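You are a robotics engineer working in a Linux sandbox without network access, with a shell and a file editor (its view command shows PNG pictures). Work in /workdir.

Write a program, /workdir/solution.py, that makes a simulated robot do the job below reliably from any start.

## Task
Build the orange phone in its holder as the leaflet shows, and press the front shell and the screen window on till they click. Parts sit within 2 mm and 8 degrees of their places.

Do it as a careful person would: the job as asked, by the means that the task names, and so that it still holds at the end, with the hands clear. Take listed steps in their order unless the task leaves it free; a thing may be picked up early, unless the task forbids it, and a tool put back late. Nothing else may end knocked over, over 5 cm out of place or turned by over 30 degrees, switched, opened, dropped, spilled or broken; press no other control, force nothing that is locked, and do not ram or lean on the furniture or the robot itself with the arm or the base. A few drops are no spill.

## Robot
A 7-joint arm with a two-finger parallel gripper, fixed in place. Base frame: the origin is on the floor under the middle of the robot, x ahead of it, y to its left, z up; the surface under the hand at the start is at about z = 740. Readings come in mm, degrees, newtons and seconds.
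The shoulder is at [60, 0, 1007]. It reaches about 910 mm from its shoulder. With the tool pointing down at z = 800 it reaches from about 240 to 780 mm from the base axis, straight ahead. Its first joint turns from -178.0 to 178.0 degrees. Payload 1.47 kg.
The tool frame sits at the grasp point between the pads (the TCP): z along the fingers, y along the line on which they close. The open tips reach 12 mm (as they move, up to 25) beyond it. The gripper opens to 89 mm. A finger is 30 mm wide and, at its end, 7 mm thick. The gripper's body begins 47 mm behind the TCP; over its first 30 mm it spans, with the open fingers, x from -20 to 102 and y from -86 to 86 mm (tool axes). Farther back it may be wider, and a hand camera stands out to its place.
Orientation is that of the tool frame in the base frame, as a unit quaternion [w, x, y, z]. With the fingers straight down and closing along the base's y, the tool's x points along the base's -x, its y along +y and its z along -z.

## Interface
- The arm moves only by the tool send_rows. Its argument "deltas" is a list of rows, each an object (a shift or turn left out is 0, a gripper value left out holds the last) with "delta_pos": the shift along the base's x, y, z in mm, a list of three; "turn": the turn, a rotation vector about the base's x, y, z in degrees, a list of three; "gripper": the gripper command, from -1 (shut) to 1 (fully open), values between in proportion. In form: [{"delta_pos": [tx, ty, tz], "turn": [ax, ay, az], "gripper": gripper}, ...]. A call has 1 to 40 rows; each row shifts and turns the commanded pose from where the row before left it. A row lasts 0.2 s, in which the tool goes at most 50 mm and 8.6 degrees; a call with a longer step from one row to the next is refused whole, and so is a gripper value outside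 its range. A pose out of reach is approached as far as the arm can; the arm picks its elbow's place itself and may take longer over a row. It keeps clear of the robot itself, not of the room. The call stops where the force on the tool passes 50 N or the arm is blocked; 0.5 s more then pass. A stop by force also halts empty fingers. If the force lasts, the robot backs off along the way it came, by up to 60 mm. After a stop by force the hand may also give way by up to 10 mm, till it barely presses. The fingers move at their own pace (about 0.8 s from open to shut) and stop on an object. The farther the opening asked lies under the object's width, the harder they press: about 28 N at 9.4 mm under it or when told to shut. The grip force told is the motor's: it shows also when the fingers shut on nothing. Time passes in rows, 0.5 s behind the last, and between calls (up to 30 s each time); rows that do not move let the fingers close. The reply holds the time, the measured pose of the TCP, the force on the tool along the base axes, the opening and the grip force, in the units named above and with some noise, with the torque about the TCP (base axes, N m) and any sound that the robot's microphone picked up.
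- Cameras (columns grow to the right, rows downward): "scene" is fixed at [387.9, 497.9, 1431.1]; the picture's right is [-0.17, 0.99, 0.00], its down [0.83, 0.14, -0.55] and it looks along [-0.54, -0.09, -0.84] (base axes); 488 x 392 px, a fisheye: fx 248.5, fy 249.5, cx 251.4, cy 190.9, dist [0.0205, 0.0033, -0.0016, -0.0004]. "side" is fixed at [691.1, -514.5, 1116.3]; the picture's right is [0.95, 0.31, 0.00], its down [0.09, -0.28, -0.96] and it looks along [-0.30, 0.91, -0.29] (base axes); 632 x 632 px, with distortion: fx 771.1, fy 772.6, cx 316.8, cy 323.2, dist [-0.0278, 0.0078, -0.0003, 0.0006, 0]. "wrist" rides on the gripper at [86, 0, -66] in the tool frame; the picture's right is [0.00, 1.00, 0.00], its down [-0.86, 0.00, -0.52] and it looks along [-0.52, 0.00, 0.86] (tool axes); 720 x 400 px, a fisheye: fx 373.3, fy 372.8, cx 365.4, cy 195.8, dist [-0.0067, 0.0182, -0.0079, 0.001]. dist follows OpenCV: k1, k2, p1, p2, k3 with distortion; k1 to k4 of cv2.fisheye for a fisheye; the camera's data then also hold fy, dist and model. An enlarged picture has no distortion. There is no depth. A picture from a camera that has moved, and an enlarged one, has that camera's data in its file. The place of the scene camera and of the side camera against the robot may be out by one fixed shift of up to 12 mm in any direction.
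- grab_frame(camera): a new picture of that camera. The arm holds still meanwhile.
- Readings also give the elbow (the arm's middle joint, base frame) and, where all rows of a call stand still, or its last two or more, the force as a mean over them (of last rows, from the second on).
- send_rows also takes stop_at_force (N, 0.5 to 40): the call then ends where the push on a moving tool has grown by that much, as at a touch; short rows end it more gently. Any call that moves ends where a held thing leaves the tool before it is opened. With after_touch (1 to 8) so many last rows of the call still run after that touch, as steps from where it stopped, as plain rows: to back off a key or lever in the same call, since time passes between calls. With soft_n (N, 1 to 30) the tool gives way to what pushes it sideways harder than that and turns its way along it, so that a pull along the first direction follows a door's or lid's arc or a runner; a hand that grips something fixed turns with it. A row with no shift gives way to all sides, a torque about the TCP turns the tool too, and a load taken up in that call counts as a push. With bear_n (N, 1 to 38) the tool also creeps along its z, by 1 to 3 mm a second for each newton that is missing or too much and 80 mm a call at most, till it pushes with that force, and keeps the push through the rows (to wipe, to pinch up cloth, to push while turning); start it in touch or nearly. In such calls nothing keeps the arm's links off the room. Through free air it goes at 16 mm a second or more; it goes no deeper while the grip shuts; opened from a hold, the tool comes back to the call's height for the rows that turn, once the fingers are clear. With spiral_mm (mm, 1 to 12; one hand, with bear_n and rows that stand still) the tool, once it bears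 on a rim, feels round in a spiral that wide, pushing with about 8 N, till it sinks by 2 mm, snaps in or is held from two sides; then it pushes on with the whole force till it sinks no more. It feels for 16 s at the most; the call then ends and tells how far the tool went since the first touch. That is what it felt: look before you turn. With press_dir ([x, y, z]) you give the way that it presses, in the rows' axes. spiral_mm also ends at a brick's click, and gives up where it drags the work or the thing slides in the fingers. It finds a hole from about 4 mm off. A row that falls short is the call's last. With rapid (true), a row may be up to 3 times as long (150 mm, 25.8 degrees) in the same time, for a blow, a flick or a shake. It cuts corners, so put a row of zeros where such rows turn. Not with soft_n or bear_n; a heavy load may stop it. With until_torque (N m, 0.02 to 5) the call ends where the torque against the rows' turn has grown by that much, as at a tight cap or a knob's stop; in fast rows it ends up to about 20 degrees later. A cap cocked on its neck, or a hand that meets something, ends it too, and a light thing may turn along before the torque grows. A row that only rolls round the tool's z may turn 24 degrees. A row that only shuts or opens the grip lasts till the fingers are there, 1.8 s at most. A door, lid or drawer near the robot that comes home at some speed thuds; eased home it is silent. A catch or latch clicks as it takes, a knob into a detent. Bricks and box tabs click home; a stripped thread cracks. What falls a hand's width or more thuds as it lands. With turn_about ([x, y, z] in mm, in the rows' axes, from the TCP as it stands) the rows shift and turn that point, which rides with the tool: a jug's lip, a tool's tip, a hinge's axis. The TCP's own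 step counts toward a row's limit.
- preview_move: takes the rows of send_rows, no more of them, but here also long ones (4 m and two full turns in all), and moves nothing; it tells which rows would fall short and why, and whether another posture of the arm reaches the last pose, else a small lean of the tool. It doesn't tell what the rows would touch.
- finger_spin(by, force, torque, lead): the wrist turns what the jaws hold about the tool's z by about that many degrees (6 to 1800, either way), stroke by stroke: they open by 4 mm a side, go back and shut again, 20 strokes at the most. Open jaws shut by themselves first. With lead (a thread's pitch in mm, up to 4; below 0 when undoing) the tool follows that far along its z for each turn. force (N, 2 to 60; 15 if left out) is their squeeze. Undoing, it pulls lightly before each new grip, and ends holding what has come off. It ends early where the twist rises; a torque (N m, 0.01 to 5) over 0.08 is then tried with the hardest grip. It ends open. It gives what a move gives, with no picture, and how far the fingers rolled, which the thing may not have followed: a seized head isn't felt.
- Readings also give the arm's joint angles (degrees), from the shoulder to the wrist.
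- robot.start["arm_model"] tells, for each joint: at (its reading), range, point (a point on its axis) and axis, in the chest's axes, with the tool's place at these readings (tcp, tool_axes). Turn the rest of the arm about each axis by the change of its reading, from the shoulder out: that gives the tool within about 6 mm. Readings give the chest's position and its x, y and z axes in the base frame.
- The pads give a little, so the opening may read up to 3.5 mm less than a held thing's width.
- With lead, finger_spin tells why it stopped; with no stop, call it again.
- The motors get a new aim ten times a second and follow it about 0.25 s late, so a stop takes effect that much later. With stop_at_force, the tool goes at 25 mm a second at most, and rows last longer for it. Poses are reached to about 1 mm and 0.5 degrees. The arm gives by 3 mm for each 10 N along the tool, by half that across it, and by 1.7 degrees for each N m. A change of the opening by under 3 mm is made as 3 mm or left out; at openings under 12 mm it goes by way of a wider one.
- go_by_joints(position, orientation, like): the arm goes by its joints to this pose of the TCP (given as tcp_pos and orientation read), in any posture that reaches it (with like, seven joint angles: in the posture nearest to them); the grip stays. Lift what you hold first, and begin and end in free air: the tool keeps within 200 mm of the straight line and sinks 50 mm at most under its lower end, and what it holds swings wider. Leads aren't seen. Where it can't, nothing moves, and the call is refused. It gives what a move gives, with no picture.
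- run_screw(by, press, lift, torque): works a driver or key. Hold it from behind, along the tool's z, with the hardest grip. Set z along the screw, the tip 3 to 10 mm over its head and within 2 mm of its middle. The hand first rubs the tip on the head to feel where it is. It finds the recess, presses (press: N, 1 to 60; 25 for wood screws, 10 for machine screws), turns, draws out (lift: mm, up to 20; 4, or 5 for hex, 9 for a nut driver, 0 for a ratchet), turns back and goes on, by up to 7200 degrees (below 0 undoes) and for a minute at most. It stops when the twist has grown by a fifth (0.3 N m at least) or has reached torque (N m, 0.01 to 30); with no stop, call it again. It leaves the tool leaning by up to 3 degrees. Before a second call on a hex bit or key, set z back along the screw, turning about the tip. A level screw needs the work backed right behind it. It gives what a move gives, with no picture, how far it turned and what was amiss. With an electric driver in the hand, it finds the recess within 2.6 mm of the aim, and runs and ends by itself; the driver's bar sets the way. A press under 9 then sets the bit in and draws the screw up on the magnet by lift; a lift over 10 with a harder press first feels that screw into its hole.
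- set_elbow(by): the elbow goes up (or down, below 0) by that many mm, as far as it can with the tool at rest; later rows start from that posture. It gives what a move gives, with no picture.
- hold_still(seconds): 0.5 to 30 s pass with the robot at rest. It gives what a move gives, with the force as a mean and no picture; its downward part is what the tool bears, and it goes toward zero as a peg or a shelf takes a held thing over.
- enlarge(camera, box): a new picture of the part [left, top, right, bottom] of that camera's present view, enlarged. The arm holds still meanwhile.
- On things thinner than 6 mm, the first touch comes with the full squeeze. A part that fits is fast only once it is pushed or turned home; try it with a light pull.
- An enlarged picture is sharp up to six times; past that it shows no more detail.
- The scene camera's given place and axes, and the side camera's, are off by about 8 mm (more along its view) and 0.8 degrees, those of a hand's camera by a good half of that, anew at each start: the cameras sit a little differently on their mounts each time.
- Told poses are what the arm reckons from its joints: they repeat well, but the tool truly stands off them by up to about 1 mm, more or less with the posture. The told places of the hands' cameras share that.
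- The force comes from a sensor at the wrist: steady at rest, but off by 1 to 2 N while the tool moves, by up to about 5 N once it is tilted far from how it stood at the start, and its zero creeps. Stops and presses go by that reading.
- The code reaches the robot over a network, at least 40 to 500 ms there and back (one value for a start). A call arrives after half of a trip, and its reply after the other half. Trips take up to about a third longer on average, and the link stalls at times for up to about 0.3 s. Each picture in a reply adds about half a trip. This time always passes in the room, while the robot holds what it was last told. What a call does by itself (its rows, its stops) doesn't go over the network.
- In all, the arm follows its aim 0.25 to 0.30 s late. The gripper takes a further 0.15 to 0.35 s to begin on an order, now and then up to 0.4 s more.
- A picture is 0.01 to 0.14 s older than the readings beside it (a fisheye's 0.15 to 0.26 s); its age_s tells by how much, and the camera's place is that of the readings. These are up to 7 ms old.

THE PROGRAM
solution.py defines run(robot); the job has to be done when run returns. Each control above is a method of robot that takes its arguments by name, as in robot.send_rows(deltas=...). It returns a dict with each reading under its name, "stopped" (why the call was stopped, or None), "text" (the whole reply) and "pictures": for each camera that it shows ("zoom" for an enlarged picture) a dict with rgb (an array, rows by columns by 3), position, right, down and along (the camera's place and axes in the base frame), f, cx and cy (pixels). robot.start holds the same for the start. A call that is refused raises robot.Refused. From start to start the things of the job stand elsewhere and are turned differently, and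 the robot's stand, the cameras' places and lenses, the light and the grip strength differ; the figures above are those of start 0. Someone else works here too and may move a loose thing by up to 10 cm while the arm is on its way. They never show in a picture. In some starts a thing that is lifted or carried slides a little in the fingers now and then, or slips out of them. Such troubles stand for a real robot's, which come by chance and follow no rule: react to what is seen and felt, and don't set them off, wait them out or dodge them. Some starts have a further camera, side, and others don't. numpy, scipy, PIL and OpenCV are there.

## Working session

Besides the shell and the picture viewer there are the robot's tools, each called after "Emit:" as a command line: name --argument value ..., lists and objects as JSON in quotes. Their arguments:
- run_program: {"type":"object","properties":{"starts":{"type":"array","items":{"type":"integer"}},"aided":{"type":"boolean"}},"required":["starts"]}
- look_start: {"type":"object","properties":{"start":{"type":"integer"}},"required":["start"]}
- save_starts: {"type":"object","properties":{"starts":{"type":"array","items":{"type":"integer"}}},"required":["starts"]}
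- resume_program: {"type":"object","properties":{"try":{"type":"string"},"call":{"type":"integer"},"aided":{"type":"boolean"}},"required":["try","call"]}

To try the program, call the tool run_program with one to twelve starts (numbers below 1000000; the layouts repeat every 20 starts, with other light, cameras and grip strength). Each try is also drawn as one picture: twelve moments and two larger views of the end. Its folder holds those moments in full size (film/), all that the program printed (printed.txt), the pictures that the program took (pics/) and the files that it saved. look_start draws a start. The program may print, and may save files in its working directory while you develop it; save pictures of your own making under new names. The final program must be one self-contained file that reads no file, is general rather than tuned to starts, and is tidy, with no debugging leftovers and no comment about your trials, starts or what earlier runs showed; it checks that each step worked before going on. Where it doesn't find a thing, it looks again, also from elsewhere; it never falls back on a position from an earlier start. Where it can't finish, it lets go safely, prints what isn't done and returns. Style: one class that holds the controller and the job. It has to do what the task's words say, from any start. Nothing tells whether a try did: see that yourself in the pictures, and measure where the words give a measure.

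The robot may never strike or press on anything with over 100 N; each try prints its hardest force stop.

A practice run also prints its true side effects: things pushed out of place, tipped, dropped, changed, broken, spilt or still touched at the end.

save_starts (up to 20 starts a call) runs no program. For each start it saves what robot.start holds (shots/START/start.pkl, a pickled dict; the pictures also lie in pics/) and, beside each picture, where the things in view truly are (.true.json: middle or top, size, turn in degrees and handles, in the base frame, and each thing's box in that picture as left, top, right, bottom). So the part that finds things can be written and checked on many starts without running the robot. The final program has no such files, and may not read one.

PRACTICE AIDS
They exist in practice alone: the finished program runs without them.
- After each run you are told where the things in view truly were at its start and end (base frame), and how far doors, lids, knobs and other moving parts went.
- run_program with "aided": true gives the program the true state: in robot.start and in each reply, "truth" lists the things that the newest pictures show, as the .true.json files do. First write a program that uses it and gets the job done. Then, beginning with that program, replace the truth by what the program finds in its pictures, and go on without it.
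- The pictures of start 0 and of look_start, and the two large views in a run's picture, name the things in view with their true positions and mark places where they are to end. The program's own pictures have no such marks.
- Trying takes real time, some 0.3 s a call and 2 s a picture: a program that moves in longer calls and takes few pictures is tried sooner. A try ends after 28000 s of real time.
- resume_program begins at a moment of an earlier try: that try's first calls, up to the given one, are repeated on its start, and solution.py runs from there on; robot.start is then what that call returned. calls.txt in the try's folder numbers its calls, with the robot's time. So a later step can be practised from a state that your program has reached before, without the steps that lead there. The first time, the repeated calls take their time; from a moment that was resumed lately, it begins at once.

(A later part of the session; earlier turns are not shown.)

```bash
cd /workdir && cat src/b_core.py
```

```text
class PhoneBuilder:
    """Finds the holder and the parts with the wrist camera, and fits the parts by sight and by feel."""

    def __init__(self, robot):
        self.robot = robot
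        self.reply = robot.start
        self.aim = self.tool()
        self.lens = robot.start['pictures']['wrist']
        self.mount = inverse(self.aim) @ self.told_camera(self.lens)
        self.hand_eye = self.mount
        self.balance = np.ones(3, np.float32)
        self.opening = self.reply['opening']
        self.sounds = ''
        self.holder = None
        self.fitted = {}
        self.held = None
        self.overviews = []
        self.last_seen = None

    # Moving

    def tool(self):
        w, x, y, z = self.reply['orientation']
        return pose(self.reply['tcp_pos'], Rotation.from_quat([x, y, z, w]).as_rotvec(degrees=True))

    def force(self):
        return np.array(self.reply['contact_force'], float)

    def rows(self, start, goal, step):
        shift, turn = goal[:3, 3] - start[:3, 3], turn_of(goal @ inverse(start))
        count = int(max(1, np.ceil(np.linalg.norm(shift) / step), np.ceil(np.linalg.norm(turn) / 8)))
        return [{'delta_pos': (shift / count).tolist(), 'turn': (turn / count).tolist()}] * count

    def move(self, *legs, opening=None, settle=0, **options):
        """Goes through legs of (pose, mm a row). Returns whether it got to the end unstopped."""
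        rows, goal = [], self.aim
        for target, step in legs:
            rows, goal = rows + self.rows(goal, target, step), target
        rows += [{}] * settle
        if opening is not None:
            self.opening = opening
            rows = [{**row, 'gripper': float(np.clip(opening / 44.5 - 1, -1, 1))} for row in rows or [{}]]
        for first in range(0, len(rows), 40):
            self.reply = self.robot.send_rows(deltas=rows[first:first + 40], **options)
            self.sounds += self.reply['text']
            if self.reply['stopped']:
                self.aim = self.tool()
                return False
        # The arm lands off its aim, partly by chance and partly for good; the aim takes over the lasting part.
        miss, load = inverse(goal) @ self.tool(), np.linalg.norm(self.force())
        astray = np.linalg.norm(miss[:3, 3]) > 4 + load / 2
        share = 1 if astray else .4 if legs and load < 2.5 else 0
        self.aim = goal @ pose(share * miss[:3, 3], share * turn_of(miss))
        return not astray

    def kinematics(self, joints):
        """The tool's pose at these joint angles, the joints' axes and the Jacobian."""
        model, chest = self.robot.start['arm_model'], self.robot.start['chest position']
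        link, axes, points = pose(chest), [], []
        for axis, point, turn in zip(np.array(model['axis']), np.array(model['point']), joints - model['at']):
            axes.append(link[:3, :3] @ axis)
            points.append(apply(link, point))
            link = link @ pose(point, axis * turn)
            link[:3, 3] -= link[:3, :3] @ point
        tool = link @ np.r_[np.c_[np.transpose(model['tool_axes']), model['tcp']], [[0, 0, 0, 1]]]
        return tool, np.array(axes), np.r_[np.cross(axes, tool[:3, 3] - points).T / 300, np.transpose(axes)]

    def posture(self, goal, swivel=40):
        """Joint angles for a pose, or None. The elbow is swung to the left, away from the arm's singular postures."""
        bearing = np.degrees(np.arctan2(goal[1, 3], goal[0, 3] - 60))
        joints = np.array([bearing + 50, 45, -55, 115, 50, 50, (bearing - yaw_of(goal) + 270) % 360 - 220])
        limits = np.array(self.robot.start['arm_model']['range'])
        for _ in range(40):
            tool, axes, jacobian = self.kinematics(joints)
            miss = np.r_[(goal[:3, 3] - tool[:3, 3]) / 300, np.radians(turn_of(goal @ inverse(tool))),
                         -.3 * (np.sin(np.radians(swivel)) + axes[3, 2])]
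            if np.linalg.norm(miss) < 2e-3:
                free = (joints > limits[:, 0] + 5).all() and (joints < limits[:, 1] - 5).all()
                return joints if free and np.linalg.svd(jacobian, compute_uv=False)[-1] > .12 else None
            slope = np.r_[jacobian, [np.r_[.3 * np.cross(axes[:3], axes[3])[:, 2], np.zeros(4)]]]
            step = np.degrees(np.linalg.solve(slope.T @ slope + 1e-3 * np.eye(7), slope.T @ miss))
            joints = joints + step / max(1, abs(step).max() / 15)
        return None

    def swing(self, goal):
        """Goes to a pose in free air by the joints, into the planned posture."""
        x, y, z, w = Rotation.from_matrix(goal[:3, :3]).as_quat()
        for swivel in (40, 25, 10):
            joints = self.posture(goal, swivel)
            if joints is None:
                continue
            try:
                self.reply = self.robot.go_by_joints(position=goal[:3, 3].tolist(), orientation=[w, x, y, z],
                                                     like=joints.tolist())
            except self.robot.Refused:
                continue
            self.aim = self.tool() if self.reply['stopped'] else goal
            return not self.reply['stopped']
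        return False

    def route(self, start, goal, step):
        """Legs from one pose to another, with the hand turning the way that its last joint allows."""
        ends = [self.posture(start), self.posture(goal)]
        roll = 0 if any(joints is None for joints in ends) else ends[0][6] - ends[1][6]
        if abs(roll) < 140:
            return [(start, step), (goal, step)]
        halfway = pose((start[:3, 3] + goal[:3, 3]) / 2, (0, 0, roll / 2)) @ shifted(start, -start[:3, 3])
        return [(start, step), (halfway, step), (goal, step)]

    def travel(self, goal, opening=None):
        """Takes the empty hand over the work to a pose, and sets the elbow right if it has wandered."""
        def raised(tool, height):
            return shifted(tool, (0, 0, max(0, height - tool[2, 3])))

        if self.aim[2, 3] < TABLE + 55:
            self.move((raised(self.aim, TABLE + 62), 12))
        planned = self.posture(self.aim)
        if planned is not None and abs(planned - self.reply['joint angles']).max() > 22:
            self.move((raised(self.aim, TABLE + 115), 35))
            self.swing(self.aim)
        return self.move(*self.route(raised(self.aim, TABLE + 62), raised(goal, TABLE + 62), 40), (goal, 12),
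                         opening=opening, settle=2)

    def land(self, goal):
        """Comes down slowly to a pose, again while the arm lands off it."""
        for attempt in range(7):
            if not self.move((shifted(goal, (0, 0, 2)), 3), (goal, .5), settle=1):
                return False
            miss = self.tool()[:3, 3] - goal[:3, 3]
            if max(abs(miss[2]), np.linalg.norm(miss[:2]) / 4) < .22 + .04 * attempt:
                break
        return True

    def touch(self, depth, fast=0):
        """Feels straight down by up to `depth`, the first `fast` mm quickly. Returns whether it met something."""
        start = self.aim
        if self.move((shifted(start, (0, 0, -fast)), 1.2), (shifted(start, (0, 0, -depth)), .5), stop_at_force=3):
            return False
        self.aim = shifted(start, (0, 0, self.tool()[2, 3] - start[2, 3]))
        return True

    def fingertip_height(self):
        reach = finger_reach(self.reply['opening'] if self.reply['opening'] > 1 else -2)
        return apply(self.tool(), [(x, 0, reach) for x in (-15, 15)])[:, 2].min()

    # Seeing

    @staticmethod
    def told_camera(picture):
        axes = Rotation.from_matrix(np.c_[picture['right'], picture['down'], picture['along']])
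        return pose(picture['position'], axes.as_rotvec(degrees=True))

    def view_of(self, picture, field=200):
        tool = self.told_camera(picture) @ inverse(self.mount)
        return dict(image=picture['rgb'].astype(np.float32), tool=tool, camera=tool @ self.hand_eye,
                    centre=np.array([picture['cx'], picture['cy']]), field=field, balance=self.balance,
                    fingers=[(tool, finger_blocks(self.reply['opening']))],
                    focal=np.array([picture['f'], picture.get('fy', picture['f'])]),
                    fisheye=picture['dist'] if picture.get('model') == 'fisheye' else None)

    def photo(self, points, margin=10):
        """An enlarged picture from the wrist that holds these points with a margin in mm."""
        lens = {**self.view_of(self.lens), 'camera': self.tool() @ self.hand_eye}
        limit = np.array(lens['image'].shape[1::-1])
        pixels = project(lens, points).reshape(-1, 2).clip(0, limit)
        pad = margin * lens['focal'][0] / np.linalg.norm(np.mean(points, 0) - lens['camera'][:3, 3])
        half = np.clip(np.ptp(pixels, axis=0).max() / 2 + pad, 62, limit.min() / 2)
        middle = np.clip((pixels.min(0) + pixels.max(0)) / 2, half, limit - half)
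        reply = self.robot.enlarge(camera='wrist', box=np.r_[middle - half, middle + half].tolist())
        return self.view_of(reply['pictures']['zoom'])

    def corners(self, name, where):
        width, length, height = SIZES[name]
        return apply(where, [(x * width / 2, y * length / 2, z) for x in (-1, 1) for y in (-1, 1) for z in (0, height)])

    def viewpoint(self, point, yaw, lean, distance):
        """The tool pose at which the camera looks straight at a point."""
        tool = attitude(yaw, lean)
        camera = tool @ self.hand_eye
        return shifted(tool, np.asarray(point) - camera[:3, 2] * distance - camera[:3, 3])

    def find_holder(self):
        """Looks from the start pose, then from lookouts round the robot, until it sees the holder."""
        view = self.view_of(self.lens, 450)
        start = np.degrees(np.arctan2(self.aim[1, 3], self.aim[0, 3] - 60))
        self.move((shifted(self.aim, (0, 0, max(0, 1100 - self.aim[2, 3]))), 40), opening=89)
        for bearing in sorted((-45, -15, 15, 45, 75), key=lambda b: abs(b - start)) + [None]:
            likeness, guess = spot(view, 'holder', range(-180, 0, 5), HOLDER_TOP)[0]
            where, found = fit(view, 'holder', guess, (10, 10, 1, .3, .3, 5), span=4, yaws=(-2, 0, 2))
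            if likeness > .7 and found > .6:
                # The keypad end faces the robot.
                backward = where[:2, 1] @ where[:2, 3] < 0
                self.holder = pose((*where[:2, 3], HOLDER_TOP), (0, 0, yaw_of(where) + 180 * backward))
                return True
            if bearing is not None:
                self.swing(pose((60, 0, 0), (0, 0, bearing - 90)) @ pose((0, 420, 1100)) @ attitude(0, 30))
                self.move(settle=2)
                view = self.view_of(self.robot.grab_frame(camera='wrist')['pictures']['wrist'], 450)
        return False

    def calibrate(self):
        """Measures how the camera sits on the hand, from views of the holder and two touches on it."""
        holder = self.holder
        self.swing(self.viewpoint(apply(holder, (0, -40, 0)), yaw_of(holder), 20, 330))
        sights, touches = [], []

        def sight(span):
            view = self.photo(self.corners('holder', self.holder), 5)
            where, found = fit(view, 'holder', self.holder, (10, 10, 10, 2, 2, 2), view['fingers'], span, (-1, 0, 1))
            if found > .6:
                sights.append((view['tool'], inverse(view['camera']) @ where))
                self.solve_hand_eye(sights, touches)
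            return found > .6

        for yaw, lean in ((0, 25), (60, 25), (0, 45), (-60, 20), (0, 5)):
            holder = self.holder
            tool = self.viewpoint(holder[:3, 3], yaw_of(holder) + yaw, lean, 190)
            if self.posture(tool) is not None and self.travel(tool):
                sight(9 if sights else 16)
        for lean in (0, 25):
            tool = self.holder @ self.tip_at((0, -30, 0), 0, lean, -2)
            self.travel(shifted(tool, (0, 0, 4)), opening=0)
            if self.touch(9) and sight(3):
                touches.append(sights[-1][1])
                self.solve_hand_eye(sights, touches)
        return len(sights) >= 5 and len(touches) == 2

    def solve_hand_eye(self, sights, touches):
        marks = self.corners('holder', np.eye(4))[::2]
        tips = [(x, 0, finger_reach(-2)) for x in (-15, 15)]

        def poses(x):
            return self.mount @ pose(x[:3], x[3:6]), self.holder @ pose(x[6:9], (0, 0, x[9]))

        def misses(x):
            hand_eye, holder = poses(x)
            return np.concatenate(
                [(apply(tool @ hand_eye @ seen, marks) - apply(holder, marks)).ravel() for tool, seen in sights]
                + [[20 * apply(inverse(hand_eye @ seen), tips)[:, 2].min() for seen in touches], x[:3] / 20, x[3:6] / 4])

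        self.hand_eye, self.holder = poses(least_squares(misses, np.zeros(10)).x)

    @staticmethod
    def tip_at(point, yaw, lean, opening):
        """The tool pose that puts the lowest place midway between the fingertips on a point."""
        tool = attitude(yaw, lean)
        return shifted(tool, np.asarray(point) - apply(tool, (-15 * np.sign(lean), 0, finger_reach(opening))))

    def survey(self, places, distance=290):
        """Takes overview pictures above these places in the holder's frame."""
        for x, y in places:
            point = apply(self.holder, (x, y, 0))
            lean = np.interp(np.hypot(point[0] - 60, point[1]), (250, 450), (10, 31))
            self.travel(self.viewpoint(point, yaw_of(self.holder), lean, distance), opening=89)
            view = self.photo(apply(pose(point), [(-200, -200, 0), (200, 200, 0)]))
            colours = view['image'][::4, ::4].reshape(-1, 3)
            mat = colours[colours[:, 2] > 1.5 * colours[:, 0] + 10]
            if len(mat) > 1000:
                view['balance'] = self.balance = (MAT / np.median(mat, axis=0)).astype(np.float32)
            self.overviews.append(view)
```

```bash
cd /workdir && cat src/c_job.py
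```

```text
    def candidates(self, name, views, turns):
        """Poses at which these overview pictures seem to show the part, as (score, pose), best first."""
        yaw, height = yaw_of(self.holder), MAT_TOP if name in ('housing', 'shell') else POST_TOP
        twins = [self.place(other)[:2, 3] for other in self.fitted if FACES[other] is FACES[name]]
        spots = [(likeness - abs((yaw_of(guess) - yaw + 180) % 360 - 180) / 2000, guess, view)
                 for view in views for likeness, guess in spot(view, name, yaw + np.array(turns), height)
                 if all(np.linalg.norm(guess[:2, 3] - twin) > 6 for twin in twins)]
        scored = []
        for likeness, guess, view in sorted(spots, key=lambda item: -item[0])[:24]:
            where, found = fit(view, name, guess, freedom(name, 3, 0, 4), span=1.5, yaws=(-3, 0, 3))
            scored.append((likeness + found / 2, where))
        scored.sort(key=lambda item: -item[0])
        return [(score, where) for i, (score, where) in enumerate(scored)
                if all(np.linalg.norm(where[:2, 3] - better[:2, 3]) > 8 for _, better in scored[:i])]

    def forget(self, name, where):
        """Paints a part out of the overview pictures, as it no longer lies there."""
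        for view in self.overviews:
            outline = cv2.convexHull(project(view, self.corners(name, where)).astype(np.int32))
            cv2.fillConvexPoly(view['image'], outline, (MAT / view['balance']).tolist())

    def inspect(self, name, where):
        """Measures a loose part from two places. Returns its pose and the last picture, or None."""
        eyes, points, top = [], [], (0, 0, FACES[name][0]['height'])
        aside = -50 * self.holder[:3, 0] * np.sign(apply(inverse(self.holder), where[:3, 3])[0] or 1)
        for shift, span in ((aside, 8), ((0, 0, 0), 4)):
            grip = self.grip(name, where)
            if grip is None or not self.travel(shifted(where @ grip, np.add(shift, (0, 0, 20))), opening=89):
                return None
            view = self.photo(self.corners(name, where), 14)
            where, found = fit_loosely(view, name, where, view['fingers'], span, (-8, -4, 0, 4, 8))
            if found < .5:
                return None
            eyes.append(view['camera'][:3, 3])
            points.append(apply(where, top))
        return shifted(where, crossing(eyes, points) - points[-1]), view

    def find(self, name):
        """Looks for a loose part: where it was, in the pictures at hand, then in new ones."""
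        around = range(-180, 180, 6 if max(SIZES[name]) > 25 else 10) if not is_round(name) else [0]
        if self.last_seen is not None:
            yield self.last_seen
        else:
            turns = around if name in ('housing', 'shell') or is_round(name) else (-5, 0, 5)
            yield from (where for score, where in self.candidates(name, self.overviews, turns)[:1] if score > .8)
        if self.last_seen is not None:
            self.survey([apply(inverse(self.holder), self.last_seen[:3, 3])[:2]], 210)
            yield from (where for score, where in self.candidates(name, self.overviews[-1:], around)[:2] if score > .6)
        self.overviews = []
        self.survey(LOOKOUTS[:2] + [(0, -30)] + LOOKOUTS[2:])
        yield from (where for _, where in self.candidates(name, self.overviews, around)[:4])

    def place(self, name):
        """Where the holder or a fitted part is."""
        return self.holder if name == 'holder' else self.seat(name) @ self.fitted[name]

    def seat(self, name):
        base, place, _ = STEPS[name]
        return self.place(base) @ pose(place)

    def solids(self, view, without):
        """What may hide a thing in the holder from the camera."""
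        return view['fingers'] + [(self.place(name), blocks_of(name)) for name in ['holder', *self.fitted] if name != without]

    def see_base(self, name, where):
        """Measures the holder and what the part goes on, with the part at `where`. Returns the picture, or None."""
        view = self.photo(self.corners(name, self.seat(name)), 70)
        base, part = STEPS[name][0], [(where, blocks_of(name))]
        holder, found = fit(view, 'holder', self.holder, freedom('holder', 2, 1, 1), self.solids(view, 'holder') + part, 2.5)
        if found < .5:
            return None
        self.holder = holder
        if base != 'holder':
            seen, found = fit(view, base, self.place(base), freedom(base, 1, 0, .5), self.solids(view, base) + part, 1)
            if found > .5 and name != 'shell':
                self.fitted[base] = inverse(self.seat(base)) @ seen
        return view

    def see_held(self, name):
        """Measures how the part sits in the fingers."""
        view = self.photo(self.corners(name, self.tool() @ self.held))
        where, found = fit_loosely(view, name, view['tool'] @ self.held, view['fingers'], 4, (0,))
        if found > .3:
            self.held = inverse(view['tool']) @ where

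    # The job

    def grip(self, name, where):
        """The tool's pose against the part, such that the arm reaches both the part and its seat."""
        yaws, leans, low, top, width = GRIPS[name]
        for yaw in yaws:
            for lean in leans:
                # The middle of the patch that the pads press on should lie at the middle of the part.
                back = .8 if is_round(name) else min(15, (top - low) / np.tan(np.radians(lean)) / 2.6) if lean else 0
                grip = self.tip_at(apply(pose(turn=(0, 0, yaw)), (0, -back, low)), yaw, lean, width)
                if all(self.posture(place @ grip) is not None for place in (where, self.seat(name))):
                    return grip
        return None

    def holds(self, name):
        return -2.5 < self.reply['opening'] - GRIPS[name][-1] < 1.5

    def clear_height(self):
        """A height at which a part passes over everything on the mats and in the holder."""
        tops = [self.place(name)[2, 3] + max(block[5] for block in blocks_of(name)) for name in self.fitted]
        return max([POST_TOP + 9, *tops]) + 5

    def pick(self, name, where, view):
        """Feels for the ground beside the part, which tells its height, then takes it. Returns whether it holds it."""
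        grip, (_, _, low, _, width) = self.grip(name, where), GRIPS[name]
        if grip is None:
            return False
        self.move((shifted(where @ grip, (0, 0, 16)), 8), opening=max(width + 10, 18), settle=3)
        self.move((shifted(where @ grip, (0, 0, 9)), 4))
        touched, ground = self.touch(low + 22, fast=8), self.fingertip_height()
        gap = where[2, 3] - ground
        outside = (abs(apply(inverse(self.holder), where[:3, 3])[:2]) > (32, 71)).any() or not self.fitted
        if touched and outside and where[2, 2] > .999 and -2.5 < gap < 10:
            lower = gap - (POST_TOP - MAT_TOP) * (gap > 3.5)
            where, _ = fit(view, name, shifted(where, (0, 0, -lower)), freedom(name, 3, 0, 3), view['fingers'], 2)
        goal = where @ grip
        blocked = ground + .3 - where[2, 3] - low
        if touched and blocked > 1.5 + 2 * (low < 0):
            return False
        self.land(shifted(goal, (0, 0, max(0, blocked) * touched)))
        self.move(opening=max(0, width - 10))
        self.last_seen = where
        if not self.holds(name):
            self.move(opening=max(width + 10, 18))
            return False
        # The closing fingers centre the part and square it up.
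        off = inverse(self.tool()) @ goal
        self.held = pose(off[:3, 3] * (1, 0, 1), turn_of(off) * (0, 1, 0)) @ inverse(grip)
        self.move((shifted(self.aim, (0, 0, 3)), 1.5), (shifted(self.aim, (0, 0, self.clear_height() - where[2, 3])), 6), settle=2)
        return self.holds(name)

    def insert(self, name):
        """Carries the part to its seat and sets it down till it goes in. Returns whether it got there."""
        _, place, entry = STEPS[name]
        depth = entry - place[2]

        def above(height, offset=(0, 0)):
            return self.seat(name) @ pose((*offset, height)) @ inverse(self.held)

        def miss():
            return (inverse(self.seat(name)) @ self.tool() @ self.held)[:3, 3]

        self.see_held(name)
        over = above(self.clear_height() - self.seat(name)[2, 3])
        if not self.move(*self.route(self.aim, over, 22), settle=2) or not self.holds(name):
            return False
        self.see_held(name)
        self.see_base(name, self.tool() @ self.held)
        self.move((above(depth + 4), 4), settle=1)
        levels = []
        for attempt in range(12):
            offset = .12 * max(0, attempt - 2) ** .8 * np.array([np.cos(2.4 * attempt), np.sin(2.4 * attempt)])
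            self.move((above(depth + 3, offset), 3), (above(depth + 1.5, offset), .5), settle=1)
            if not self.holds(name):
                return False
            self.touch(1.5 + (1.5 if is_small(name) or name == 'cell' else depth + 1.5))
            levels.append(miss()[2])
            sunk, aside = depth - levels[-1], abs(miss()[:2]).max()
            if name == 'window':
                done = aside < .25 + .02 * attempt
            elif depth > 3:
                done = levels[-1] < 2.5 or attempt > 2 and aside < .3
            else:
                done = (sunk > .8 or sunk > .25 and aside < .45 or max(levels) - levels[-1] > 1.2 and aside < .6
                        or attempt > 4 and aside < .25)
            if done or attempt == 11:
                return True
            self.move((shifted(self.aim, (0, 0, 3)), 1.5), settle=1)
            if not self.holds(name):
                return True
            self.see_held(name)
            self.see_base(name, self.tool() @ self.held)

    def release(self, name):
        if self.held is not None:
            self.last_seen = self.tool() @ self.held
        if self.holds(name):
            self.move(opening=max(GRIPS[name][-1] + 4, 13))
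        self.held = None
        self.move((shifted(self.aim, (0, 0, 4)), 2), (shifted(self.aim, (0, 0, 18)), 7))

    def press(self):
        """Pushes down harder and harder, till a click or a limit of force. Returns whether it clicked."""
        self.sounds = ''
        for _ in range(14):
            spare = 44 - self.force()[2]
            if 'click' in self.sounds or spare < 2 or not self.move((shifted(self.aim, (0, 0, -min(1.6, spare / 4))), .4)):
                break
        return 'click' in self.sounds

    def check(self, name):
        """Looks at the part in its seat and feels whether it is down; presses it home if it has a catch."""
        point = FEEL_AT.get(name, (0, 0, SIZES[name][2]))
        tips = [self.tip_at(point, 0, lean, -2) for lean in ((0,) if name in CLICKING else (30, 25, 20))]
        tip = next((tip for tip in tips if self.posture(self.seat(name) @ tip) is not None), tips[-1])
        self.travel(shifted(self.seat(name) @ tip, (0, 0, 14)), opening=89)
        view = self.see_base(name, self.seat(name))
        if view is None:
            return False
        if is_small(name):
            view = self.photo(self.corners(name, self.seat(name)), 14)
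        where, found = fit(view, name, self.seat(name), freedom(name, 3, 0, 5), self.solids(view, name), 3, (-4, 0, 4))
        offset = inverse(self.seat(name)) @ where
        if name not in CLICKING and (found < .4 or abs(offset[:2, 3]).max() > 1.6):
            return False
        self.move((shifted(self.seat(name) @ tip, (0, 0, 12)), 4), opening=0, settle=5)
        self.move((shifted(self.seat(name) @ tip, (0, 0, 6 if name == 'shell' else 3.5)), 3))
        touched = self.touch(8)
        proud = self.fingertip_height() - apply(self.seat(name), point)[2]
        sits = touched and proud > -1.5 and (self.press() if name in CLICKING else proud < .65)
        self.move((shifted(self.tool(), (0, 0, 16)), 4))
        if sits:
            self.fitted[name] = offset if name not in CLICKING else np.eye(4)
        return sits

    def assemble(self, name):
        """Brings one part to its seat, again if it slips or doesn't sit. Returns whether it sits."""
        self.last_seen = None
        for _ in range(6):
            for guess in self.find(name):
                sight = self.inspect(name, guess)
                self.forget(name, guess if sight is None else sight[0])
                self.last_seen = guess if self.last_seen is None else self.last_seen
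                if sight is not None:
                    break
            else:
                return False
            arrived = self.pick(name, *sight) and self.insert(name)
            self.release(name)
            if arrived and self.check(name):
                return True
        return False

    def build(self):
        """Does the job and says what is left undone."""
        if self.find_holder() and (self.calibrate() or self.calibrate()):
            self.survey(LOOKOUTS)
            self.finish()

    def finish(self):
        for name in STEPS:
            if name not in self.fitted and not self.assemble(name):
                print('Not done:', ', '.join(name for name in STEPS if name not in self.fitted))
                break
        self.travel(shifted(self.aim, (0, 0, 90)))
```

```bash
cd /workdir && cat src/z_dev.py src/mk.sh sm.py lg.sh vf.py ev.py
```

```text
import pickle,os,sys,time,re
np.set_printoptions(precision=2,suppress=True,linewidth=200)
_fit=fit; _n=[0]; _B=[None]; _Q=[0]
def V(a): return '['+' '.join('%.2f'%x for x in a)+']'
def fit(view,name,guess,slack,solids=(),span=0.,yaws=(0,)):
    M,f=_fit(view,name,guess,slack,solids,span,yaws)
    if _Q[0]: return M,f
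    _n[0]+=1; D=inverse(guess)@M; H=_B[0].holder; R=M if H is None else inverse(H)@M
    print('   fit#%d %s f=%.2f d=%s %s at %s %s'%(_n[0],name,f,V(D[:3,3]),V(turn_of(D)),V(R[:3,3]),V(turn_of(R))))
    if 'id' not in view:
        view['id']=_n[0]; cv2.imwrite('img%04d.jpg'%_n[0],view['image'].astype(np.uint8)[:,:,::-1],[1,97])
    pickle.dump(dict(view={k:v for k,v in view.items() if k!='image'},name=name,guess=guess,slack=slack,solids=solids,span=span,yaws=yaws,M=M,f=f),open('fit%04d.pkl'%_n[0],'wb'))
    return M,f
class Spy:
    def __init__(s,r): s.r=r; s.Refused=r.Refused; s.start=r.start; s.n=0
    def __getattr__(s,k):
        def f(**kw):
            try: r=getattr(s.r,k)(**kw)
            except s.r.Refused as e: print('   REFUSED',k,e); raise
            s.n+=1
            if 'tcp_pos' in r:
                known={'stopped','text','clock','tcp_pos','orientation','contact_force','torque','opening','grip_force','joint angles','elbow','pictures','chest position','chest axes','truth','stops so far'}
                ex={a:str(b)[:90] for a,b in r.items() if a not in known and not a.startswith(('mean','joints allow','stopped in row'))}
                st=re.sub(r'stopped in row (\d+): the force on the tool changed by as much.*',r'T\1',r['stopped'] or '')[:110]
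                print('      %d %s t=%.1f p=%s F=%s o=%s %s %s %s'%(s.n,k[:4],r['clock'],r['tcp_pos'],r['contact_force'],r['opening'],np.round(r['joint angles']).astype(int).tolist() if k!='send_rows' or len(kw['deltas'])>9 and 'stop_at_force' not in kw else '',st,ex or ''))
            return r
        return f
def wrap(b,k):
    o=getattr(b,k)
    def f(*a,**kw):
        if k in('assemble','pick','inspect','insert','release','check'): print('%s %s'%(k.upper(),a[0]))
        if k=='survey': print('SURVEY',len(a[0]))
        if k=='assemble': b.cur=a[0]; b.t0=b.reply['clock']; b.n_ins=b.n_pick=0
        if k in('assemble','check'): save(b)
        if k=='candidates': _Q[0]=1
        if k=='pick': b.n_pick+=1; z0=a[1][2,3]
        r=o(*a,**kw)
        _Q[0]=0
        if k=='touch':
            extra='tip %.2f'%(b.fingertip_height()-b.holder[2,3])
            if b.held is not None:
                D=inverse(b.seat(b.cur))@b.tool()@b.held; extra='part-seat %s %s'%(V(D[:3,3]),V(turn_of(D))); b.n_ins+=1
            elif b.cur: extra+=' proud %.2f'%(b.fingertip_height()-apply(b.seat(b.cur),FEEL_AT.get(b.cur,(0,0,SIZES[b.cur][2])))[2])
            print('   touch',r,extra)
        elif k=='candidates': print('   cand',[('%.2f'%s,V((inverse(b.holder)@w)[:2,3]),round(yaw_of(inverse(b.holder)@w))) for s,w in r[:3]])
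        elif k=='inspect': print('   inspect',None if r is None else V((inverse(b.holder)@r[0])[:3,3])+V(turn_of(inverse(b.holder)@r[0])))
        elif k=='pick':
            x=''
            if b.held is not None: x='low %.2f lean %.0f dz %.2f'%(apply(inverse(b.held),[(x,0,finger_reach(b.reply['opening'])) for x in(-15,15)])[:,2].min(),np.degrees(np.arcsin(b.held[0,2]))*1,z0-b.last_seen[2,3])
            print('   pick',r,x)
        elif k=='assemble': print('=> %s %s off %s picks %d touches %d t=%.0f'%(a[0],r,V(b.fitted[a[0]][:2,3]) if r else '',b.n_pick,b.n_ins,b.reply['clock'])); b.summary.append('%s%s:%d/%d'%('' if r else 'FAIL ',a[0][:7],b.n_pick,b.n_ins))
        elif k=='calibrate': X=inverse(b.mount)@b.hand_eye; print('CAL',r,X[:3,3],turn_of(X),b.holder[:3,3])
        elif k=='survey': pickle.dump([{**v,'image':v['image'].astype(np.uint8)} for v in b.overviews[-len(a[0]):]],open('survey_%d.pkl'%b.robot.n,'wb'))
        elif k in('insert','find_holder','check','press'): print('  ',k,r)
        return r
    setattr(b,k,f)
def save(b):
    d={k:v for k,v in b.__dict__.items() if k!='robot' and not callable(v) and k not in('overviews','reply','lens','sounds')}
    if not os.path.exists('overviews.pkl'): pickle.dump(([{**v,'image':v['image'].astype(np.uint8)} for v in b.overviews],b.robot.start['arm_model'],b.lens),open('overviews.pkl','wb'))
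    d['reply']={k:v for k,v in b.reply.items() if k!='pictures'}
    pickle.dump(d,open('state_%d.pkl'%b.robot.n,'wb')); print('   state',b.robot.n)
def run(robot):
    spy=Spy(robot)
    if RESUME:
        d=pickle.load(open('/workdir/runs/%s/state_%d.pkl'%RESUME[:2],'rb')); ov,am,lens=pickle.load(open('/workdir/runs/%s/overviews.pkl'%RESUME[0],'rb'))
        spy.start={**d['reply'],'arm_model':am,'pictures':{'wrist':lens},'chest position':[0,0,1007]}; spy.n=RESUME[1]
    b=_B[0]=PhoneBuilder(spy); b.cur=None; b.summary=[]
    if RESUME:
        b.__dict__.update(d); b.overviews=[{**v,'image':v['image'].astype(np.float32)} for v in ov]
        if 'left diode' in b.fitted and 'right diode' not in b.fitted: b.forget('left diode',b.candidates('left diode',b.overviews,(-5,0,5))[0][1])
    for k in('assemble','pick','inspect','press','insert','release','check','touch','calibrate','find_holder','candidates','survey'): wrap(b,k)
    so=sys.stdout; sys.stdout=open('log.txt','w',buffering=1)
    try:
        if RESUME and len(RESUME)>2: b.check(b.cur)
        b.finish() if RESUME else b.build()
    finally:
        sys.stdout=so; print(' '.join(s for s in b.summary if not s.endswith((':1/1',':1/2'))),'| fitted',len(b.fitted))
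#!/bin/bash
cd /workdir/src; { cat a_head.py b_core.py c_job.py z_dev.py; echo "RESUME=${1:-None}"; echo "$2"; } > ../solution.py; python -m py_compile ../solution.py
# sm.py run... [-p part] : one line per attempt
import sys,re
a=sys.argv[1:]; parts=None
if '-p' in a: i=a.index('-p'); parts=a[i+1:]; a=a[:i]
import glob
runs=[r[5:] for x in a for r in sorted(glob.glob('runs/'+x+('' if 'start' in x else '_start*')))]
rows={}
for run in runs:
    cur=None; st=None; line=''
    def flush():
        global line
        if line: rows.setdefault(cur,[]).append('%-4s%s'%(run.split('start')[1],line))
        line=''
    for l in open('runs/%s/log.txt'%run):
        l=l.strip(); m=re.match(r'(ASSEMBLE|INSPECT|PICK|INSERT|RELEASE|CHECK|SURVEY) (.*)',l)
        if m:
            st=m[1]
            if st=='ASSEMBLE': flush(); cur=m[2]
            if st=='SURVEY': line+=' S'+m[2]
            if st=='CHECK' and cur is None: cur=m[2]
            continue
        if cur is None: continue
        if l.startswith('inspect None'): line+=' x'
        m=re.match(r'pick (\w+) ?(low (\S+) lean (\S+) dz (\S+))?',l)
        if m: line+=' P%s'%(m[1][0]+('(%.1f,%s,%.1f)'%(float(m[3]),m[4],float(m[5])) if m[2] else ''))
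        m=re.match(r'touch (\w)\w+ part-seat \[(.*?)\]',l)
        if m: line+=' %s[%s]'%(m[1],' '.join('%.1f'%float(x) for x in m[2].split()))
        m=re.match(r'fit#(\d+) (.*?) f=(\S+) d=\[(\S+) (\S+) \S+ \[\S+ \S+ (\S+)\]',l)
        if m and st=='CHECK' and m[2]==cur: line+=' | #%s f%s (%.1f %.1f %.0f)'%(m[1],m[3],float(m[4]),float(m[5]),float(m[6]))
        m=re.match(r'touch \w+ tip \S+ proud (\S+)',l)
        if m and st=='CHECK': line+=' proud '+m[1]
        if 'passed its limit' in l: line+=' !FORCE'
        if 'left the tool' in l: line+=' !LOST'
        if 'click' in l: line+=' CLICK@'+re.search(r'F=\[.*?, .*?, (.*?)\]',l)[1]
        if l.startswith('check'): line+=' '+('ok' if 'True' in l else 'NO'); flush()
    flush()
for p in rows:
    if parts is None or p in parts: print(p); print('\n'.join('  '+r[:260] for r in rows[p]))
#!/bin/bash
# lg.sh run part -> log of that part
awk -v p="$2" '/^ASSEMBLE/{on=(p=="" || index($0,"ASSEMBLE " p)==1)} on' runs/$1/log.txt | sed -E 's/^ +//; s/, / /g; s/-0\.00/0/g; s/0\.00/0/g; s/ +$//'
# vf.py run fitnumbers... [-c cols] [-s size] [-z margin] [-n]
import sys,pickle,os
exec(open('/workdir/src/a_head.py').read())
a=sys.argv[1:]; o=dict(c=4,s=480,z=14,n=0)
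for k in list(o):
    if '-'+k in a: i=a.index('-'+k); o[k]=int(a[i+1]); del a[i:i+2]
tiles=[]; run=None
for x in a:
    if not x.split(',')[0].isdigit(): run=x; continue
    ns=[int(t) for t in x.split(',')]; ds=[pickle.load(open('/workdir/runs/%s/fit%04d.pkl'%(run,n),'rb')) for n in ns]
    d=ds[0]; v=d['view']; im=cv2.imread('/workdir/runs/%s/img%04d.jpg'%(run,v['id']))[:,:,::-1]; v['image']=im
    w,l,h=SIZES[d['name']]; P=project(v,apply(d['M'],[(x*(w/2+o['z']),y*(l/2+o['z']),z) for x in(-1,1) for y in(-1,1) for z in(0,h)])).clip(0,im.shape[0])
    half=np.ptp(P,axis=0).max()/2; mid=(P.min(0)+P.max(0))/2; k=o['s']/(2*half)
    A=np.array([[k,0,-(mid[0]-half)*k],[0,k,-(mid[1]-half)*k]]); t=cv2.warpAffine(np.ascontiguousarray(im[:,:,::-1]),A,(o['s'],o['s']),flags=cv2.INTER_CUBIC)
    t=(255*(t/255.)**.75).astype(np.uint8)
    for d,col in zip(ds,[(0,255,0),(255,0,255),(0,255,255)]):
        if o['n']: break
        ol=outline_of(d['name']); eye=v['camera'][:3,3]; near=((apply(inverse(d['M']),eye)[:2]-ol[:,:2])*ol[:,2:4]).sum(1)>0
        pl=apply(d['M'],np.c_[ol[:,:2],np.where(near,ol[:,5],ol[:,4])]); hid=hidden(pl,eye,d['solids'])
        for p,hh in zip(project(v,pl)@A[:,:2].T+A[:,2],hid): cv2.circle(t,tuple((p*4).astype(int).tolist()),4,(0,0,255) if hh else col,-1,shift=2)
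    cv2.putText(t,'%s #%s %s %.2f'%(run.split('start')[1],x,ds[0]['name'],ds[0]['f']),(4,16),0,.5,(0,255,255),1); tiles.append(t)
while len(tiles)%o['c']: tiles.append(tiles[0]*0)
cv2.imwrite('/workdir/v/a.png',np.vstack([np.hstack(tiles[i:i+o['c']]) for i in range(0,len(tiles),o['c'])]))
# ev.py part run... : refit saved pictures, per face and side: found share and residual (mm, outward +)
import sys,pickle,glob,re
exec(open('/workdir/src/a_head.py').read())
np.set_printoptions(precision=2,suppress=True,linewidth=200)
import os
if os.environ.get('X'): exec(os.environ['X'])
name=sys.argv[1]
def faces_index(name):
    F=FACES[name]; idx=[]
    for i,f in enumerate(F):
        FACES[name]=[f]
        if f['cue'] is not None: idx+=[i]*len(outline_of(name))
    FACES[name]=F; return np.array(idx)
idx=faces_index(name); groups={}
for run in sys.argv[2:]:
    stage=None; k=0
    for l in open('runs/%s/log.txt'%run):
        m=re.match(r'(PICK|INSERT|RELEASE|INSPECT|CHECK) (.*)',l)
        if m: stage=m[1]+('' if m[2]==name else '*'); k=0
        m=re.match(r'\s+fit#(\d+) (.*?) f=([\d.]+)',l)
        if not m or m[2]!=name or not stage: continue
        k+=1
        if k>1 or stage[:3] in('INS','REL') and stage[:6]=='INSPEC': continue
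        d=pickle.load(open('runs/%s/fit%04d.pkl'%(run,int(m[1])),'rb')); v=d['view']; v['image']=cv2.imread('runs/%s/img%04d.jpg'%(run,v['id']))[:,:,::-1].astype(np.float32)
        sl=list(d['slack'])
        if os.environ.get('FZ'): sl[2:5]=[.01]*3
        M,f=fit(v,name,d['guess'],sl,d['solids'],max(d['span'],2),d['yaws'])
        if f==0: continue
        ol=outline_of(name); eye=v['camera'][:3,3]; near=((apply(inverse(M),eye)[:2]-ol[:,:2])*ol[:,2:4]).sum(1)>0
        P=np.c_[ol[:,:2],np.where(near,ol[:,5],ol[:,4])]; pl=apply(M,P); seen=in_picture(v,project(v,pl),8)&~hidden(pl,eye,d['solids'])
        px=np.linalg.norm(pl-eye,axis=1).mean()/v['focal'][0]
        e,ac,st=find_edges(v,M,P,np.c_[ol[:,2:4],np.zeros(len(ol))],ol[:,6:9],max(2,.5/px)); r=((e-project(v,pl))*ac).sum(1)*px
        g=groups.setdefault(stage+str(k),[]); g.append((f,(inverse(d['guess'])@M)[:3,3],idx[seen],near[seen],r[seen],st[seen],run[-2:]+'#'+m[1]))
for s,g in groups.items():
    print(s,'f',np.array([x[0] for x in g])[:12],'dz',np.array([x[1][2] for x in g])[:12],[x[6] for x in g][:4])
    I,N,R,S=(np.concatenate([x[i] for x in g]) for i in(2,3,4,5)); out=[]
    for i in np.unique(I)[:int(os.environ.get('NF',7))]:
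        t='%d:'%i
        for n in(1,0):
            q=(I==i)&(N==n)
            if q.sum(): t+=' %s%+.2f/%d'%('fn'[n],np.median(R[q]),np.median(S[q]))
        out.append(t)
    print('    ',' | '.join(out))
```

View /workdir/start0/pics/000_wrist.png

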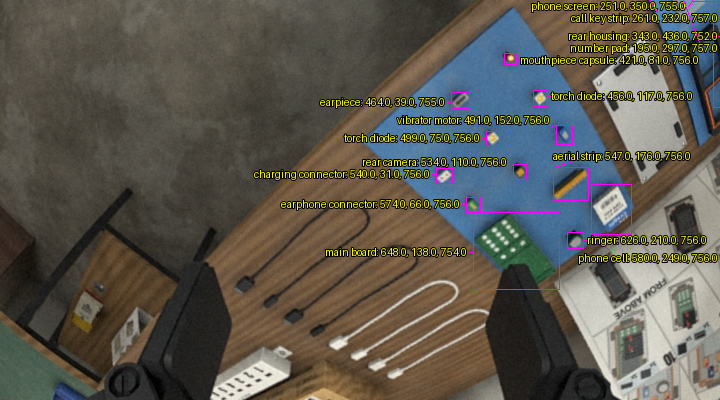

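```bash
cd /workdir && python sm.py 016 && grep state runs/016_start15/log.txt | tail -5 && ls runs/016_start15 | grep -v -E '^(fit|img)' | head -50
```

```text
None
  0    S4
  1    S4
  14   S4
  15   S4
  7    S4
  9    S4
housing
  0    PT(1.8,10,-0.4) T[0.1 0.4 -0.5] | #23 f0.99 (-0.2 0.2 0) proud -0.14 ok
  1    PT(1.9,10,-0.3) T[0.0 0.1 -0.5] | #24 f0.89 (-0.2 0.3 0) proud -0.13 ok
  14   PT(1.9,10,0.5) F[0.4 0.5 -0.4] | #24 f0.99 (-0.1 0.4 0) proud -0.12 ok
  15   PT(1.5,10,-0.8) F[0.2 0.0 -0.2] | #24 f0.97 (-0.4 0.1 -0) proud 0.38 ok
  7    PT(1.6,10,-0.7) T[-0.2 0.4 2.7] T[0.0 -0.4 0.1] | #28 f0.97 (-0.3 -0.2 -0) proud 0.06 ok
  9    PT(2.1,10,0.2) T[-0.0 -0.1 -0.2] | #24 f0.97 (0.3 0.2 -0) proud 0.03 ok
cell
  0    PT(3.3,15,-0.7) F[-0.3 0.2 0.6] | #41 f0.70 (-0.2 0.4 0) proud 1.25 NO
  0    x S1 x x S5 x x !FORCE x !FORCE x
  1    PT(3.5,15,-0.6) F[-0.1 0.3 0.2] | #42 f0.70 (-0.2 0.2 0) proud -0.02 ok
  14   PT(3.5,15,0.3) F[-0.2 0.4 -0.0] | #42 f0.70 (-0.2 0.2 0) proud 0.01 ok
  15   PT(3.4,15,-1.6) F[-0.2 -0.0 0.4] | #42 f0.70 (-0.1 -0.4 -0) proud 0.13 ok
  7    PT(3.6,15,-1.8) F[-0.1 0.3 1.1] | #46 f0.70 (-0.1 0.4 -0) proud 0.21 ok
  9    PT(3.7,15,-0.3) F[0.3 0.4 0.5] | #42 f0.70 (0.4 0.3 0) proud -0.11 ok
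motor
  1    PT(3.5,25,-0.2) F[0.2 -0.4 0.2] | #60 f0.85 (-0.0 -0.3 0) proud -0.01 ok
  14   PT(3.3,25,-0.5) F[-0.2 0.4 0.7] | #60 f0.78 (0.1 0.1 -1) proud -0.16 ok
  15   PT(3.2,25,-0.5) F[-0.1 -0.3 0.2] | #60 f0.99 (0.1 -0.3 -0) proud 0.15 ok
  7    PT(3.2,25,-0.2) F[-0.2 0.3 0.9] | #64 f1.00 (-0.4 0.5 0) proud 0.17 ok
  9    PT(3.5,25,-0.3) F[-0.2 0.1 0.3] | #60 f0.97 (0.5 0.3 -0) proud -0.16 ok
ringer
  1    PT(1.0,25,0.2) F[-0.5 -0.0 1.1] | #78 f0.76 (-0.1 0.2 0) proud 0.03 ok
  14   PT(1.5,25,-0.0) F[-0.3 -0.1 1.1] | #78 f0.58 (-0.2 0.3 0) proud -0.03 ok
  15   PT(1.4,25,0.6) F[-0.0 0.3 0.8] | #78 f0.75 (-0.3 -0.2 0) proud -0.39 ok
  7    PT(1.3,25,0.6) F[-0.4 -0.3 0.8] | #82 f0.70 (-0.0 0.0 0) proud 0.01 ok
  9    PT(1.8,25,0.3) F[0.1 0.5 1.4] T[-0.3 -0.7 4.4] T[0.6 0.5 4.0] T[0.4 -0.3 4.2] T[0.1 -0.5 4.1] T[0.7 -0.2 4.5] T[0.2 0.1 4.0] | #108 f0.78 (-0.0 0.2 0) proud -0.11 ok
earphone connector
  1    PT(3.3,30,0.4) F[0.3 -0.3 0.6] | #96 f0.95 (0.0 0.0 -0) proud -0.37 ok
  14   PT(3.3,30,0.1) F[0.0 -0.0 0.5] | #96 f0.90 (0.1 -0.2 0) proud -0.30 ok
  15   PT(3.4,30,0.4) F[0.3 0.5 0.4] | #96 f0.90 (0.3 0.1 0) proud -0.01 ok
  7    PT(3.4,30,-0.5) F[-0.2 0.3 0.4] | #100 f0.89 (0.1 0.2 -0) proud -0.38 ok
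  9    PT(3.3,30,0.4) F[0.4 -0.1 0.6] | #126 f0.91 (0.4 -0.1 -0) proud -0.59 ok
camera
  1    PT(2.4,25,0.0) F[0.2 0.2 -0.2] | #114 f1.00 (-0.0 0.0 -0) proud -0.19 ok
  14   PT(2.2,25,0.0) F[0.5 0.1 -0.2] | #114 f0.85 (0.1 -0.1 -0) proud -0.27 ok
  15   PT(2.4,25,-0.4) F[-0.2 -0.1 0.5] | #114 f0.93 (-0.1 -0.1 -0) proud 0.04 ok
  7    PT(2.4,25,-0.7) F[0.2 0.0 0.7] | #118 f0.92 (-0.1 -0.3 0) proud 0.10 ok
  9    PT(2.3,25,0.4) T[-0.4 0.7 1.6] F[0.0 0.4 0.5] | #149 f1.00 (0.1 0.2 -0) proud -0.38 ok
left diode
  1    PF PT(2.3,25,0.1) F[-0.3 0.4 0.4] | #138 f0.79 (0.4 -0.1 -5) proud 0.65 NO
  1    PT(2.9,25,0.0) F[-0.3 0.1 0.9] | #155 f0.74 (0.2 -0.5 2) proud 0.38 ok
  14   PT(2.9,25,0.3) F[-0.6 -0.3 0.8] | #132 f0.71 (0.6 0.0 -7) proud 1.28 NO
  14   PF x S1 S5 PT(2.9,25,0.4) F[-0.1 -0.2 0.5] | #159 f1.00 (0.3 0.4 -0) proud -0.36 ok
  15   PT(2.6,25,0.4) F[0.1 0.7 0.7] | #132 f0.70 (0.7 -0.5 -3) proud 1.17 NO
  15   PF PF PT(2.5,25,0.0) F[0.0 0.3 1.7] | #161 f1.00 (-0.2 0.2 -1) proud -0.06 ok
  7    PT(2.7,25,0.4) F[-0.0 0.2 0.2] | #136 f1.00 (-0.1 0.0 -0) proud -0.21 ok
  9    PT(2.5,25,0.5) F[-0.1 -0.3 -0.2] | #167 f0.66 (1.3 -0.5 -10) proud 1.06 NO
  9    x S1 x x S5 PT(2.7,25,-0.6) F[0.4 0.3 0.4] | #194 f0.77 (0.1 -0.3 -9) proud 0.87 NO
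  9    PF x S1 x S5 x x
right diode
  1    PT(3.1,25,0.3) F[-0.2 0.4 0.8] | #173 f0.22 (0.9 0.9 -1) NO
  1    !LOST PF x S1 !FORCE x x S5 x x
  14   x S1 x x S5 x x
  15   PT(2.9,25,0.2) F[-0.0 -0.4 1.0] | #179 f0.75 (1.0 -0.2 -6) proud 1.33 NO
  15   PT(3.3,25,0.0) F[-0.1 -0.4 1.1] | #196 f1.00 (0.1 -0.2 0) proud 0.08 ok
  7    !LOST PF(3.3,25,-0.2) x S1 x x S5 x x
mouthpiece
  15   PT(3.0,25,-0.2) F[0.3 0.2 1.4] | #214 f1.00 (-0.2 0.4 -0) proud 0.03 ok
charging connector
  15   PT(3.5,25,0.5) F[-0.3 -0.2 0.8] | #232 f0.69 (-0.3 0.3 0) proud 0.23 ok
aerial
  15   PT(3.2,25,-0.5) F[0.2 -0.1 0.8] | #250 f1.00 (-0.3 -0.2 0) proud 0.46 ok
board
  15   PT(-1.1,10,-1.2) T[-0.7 0.2 0.7] | #268 f0.72 (-0.8 -0.3 0) proud 0.93 NO
  15   x S1 S5 x x x x
   state 406
   state 413
   state 436
   state 443
   state 463
calls.txt
film
film.png
log.txt
overviews.pkl
pics
printed.txt
solution.py
state_107.pkl
state_114.pkl
state_134.pkl
state_141.pkl
state_160.pkl
state_167.pkl
state_189.pkl
state_196.pkl
state_219.pkl
state_277.pkl
state_284.pkl
state_311.pkl
state_32.pkl
state_341.pkl
state_348.pkl
state_372.pkl
state_381.pkl
state_406.pkl
state_413.pkl
state_436.pkl
state_443.pkl
state_463.pkl
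state_55.pkl
state_62.pkl
state_82.pkl
state_88.pkl
survey_32.pkl
survey_475.pkl
survey_489.pkl
```

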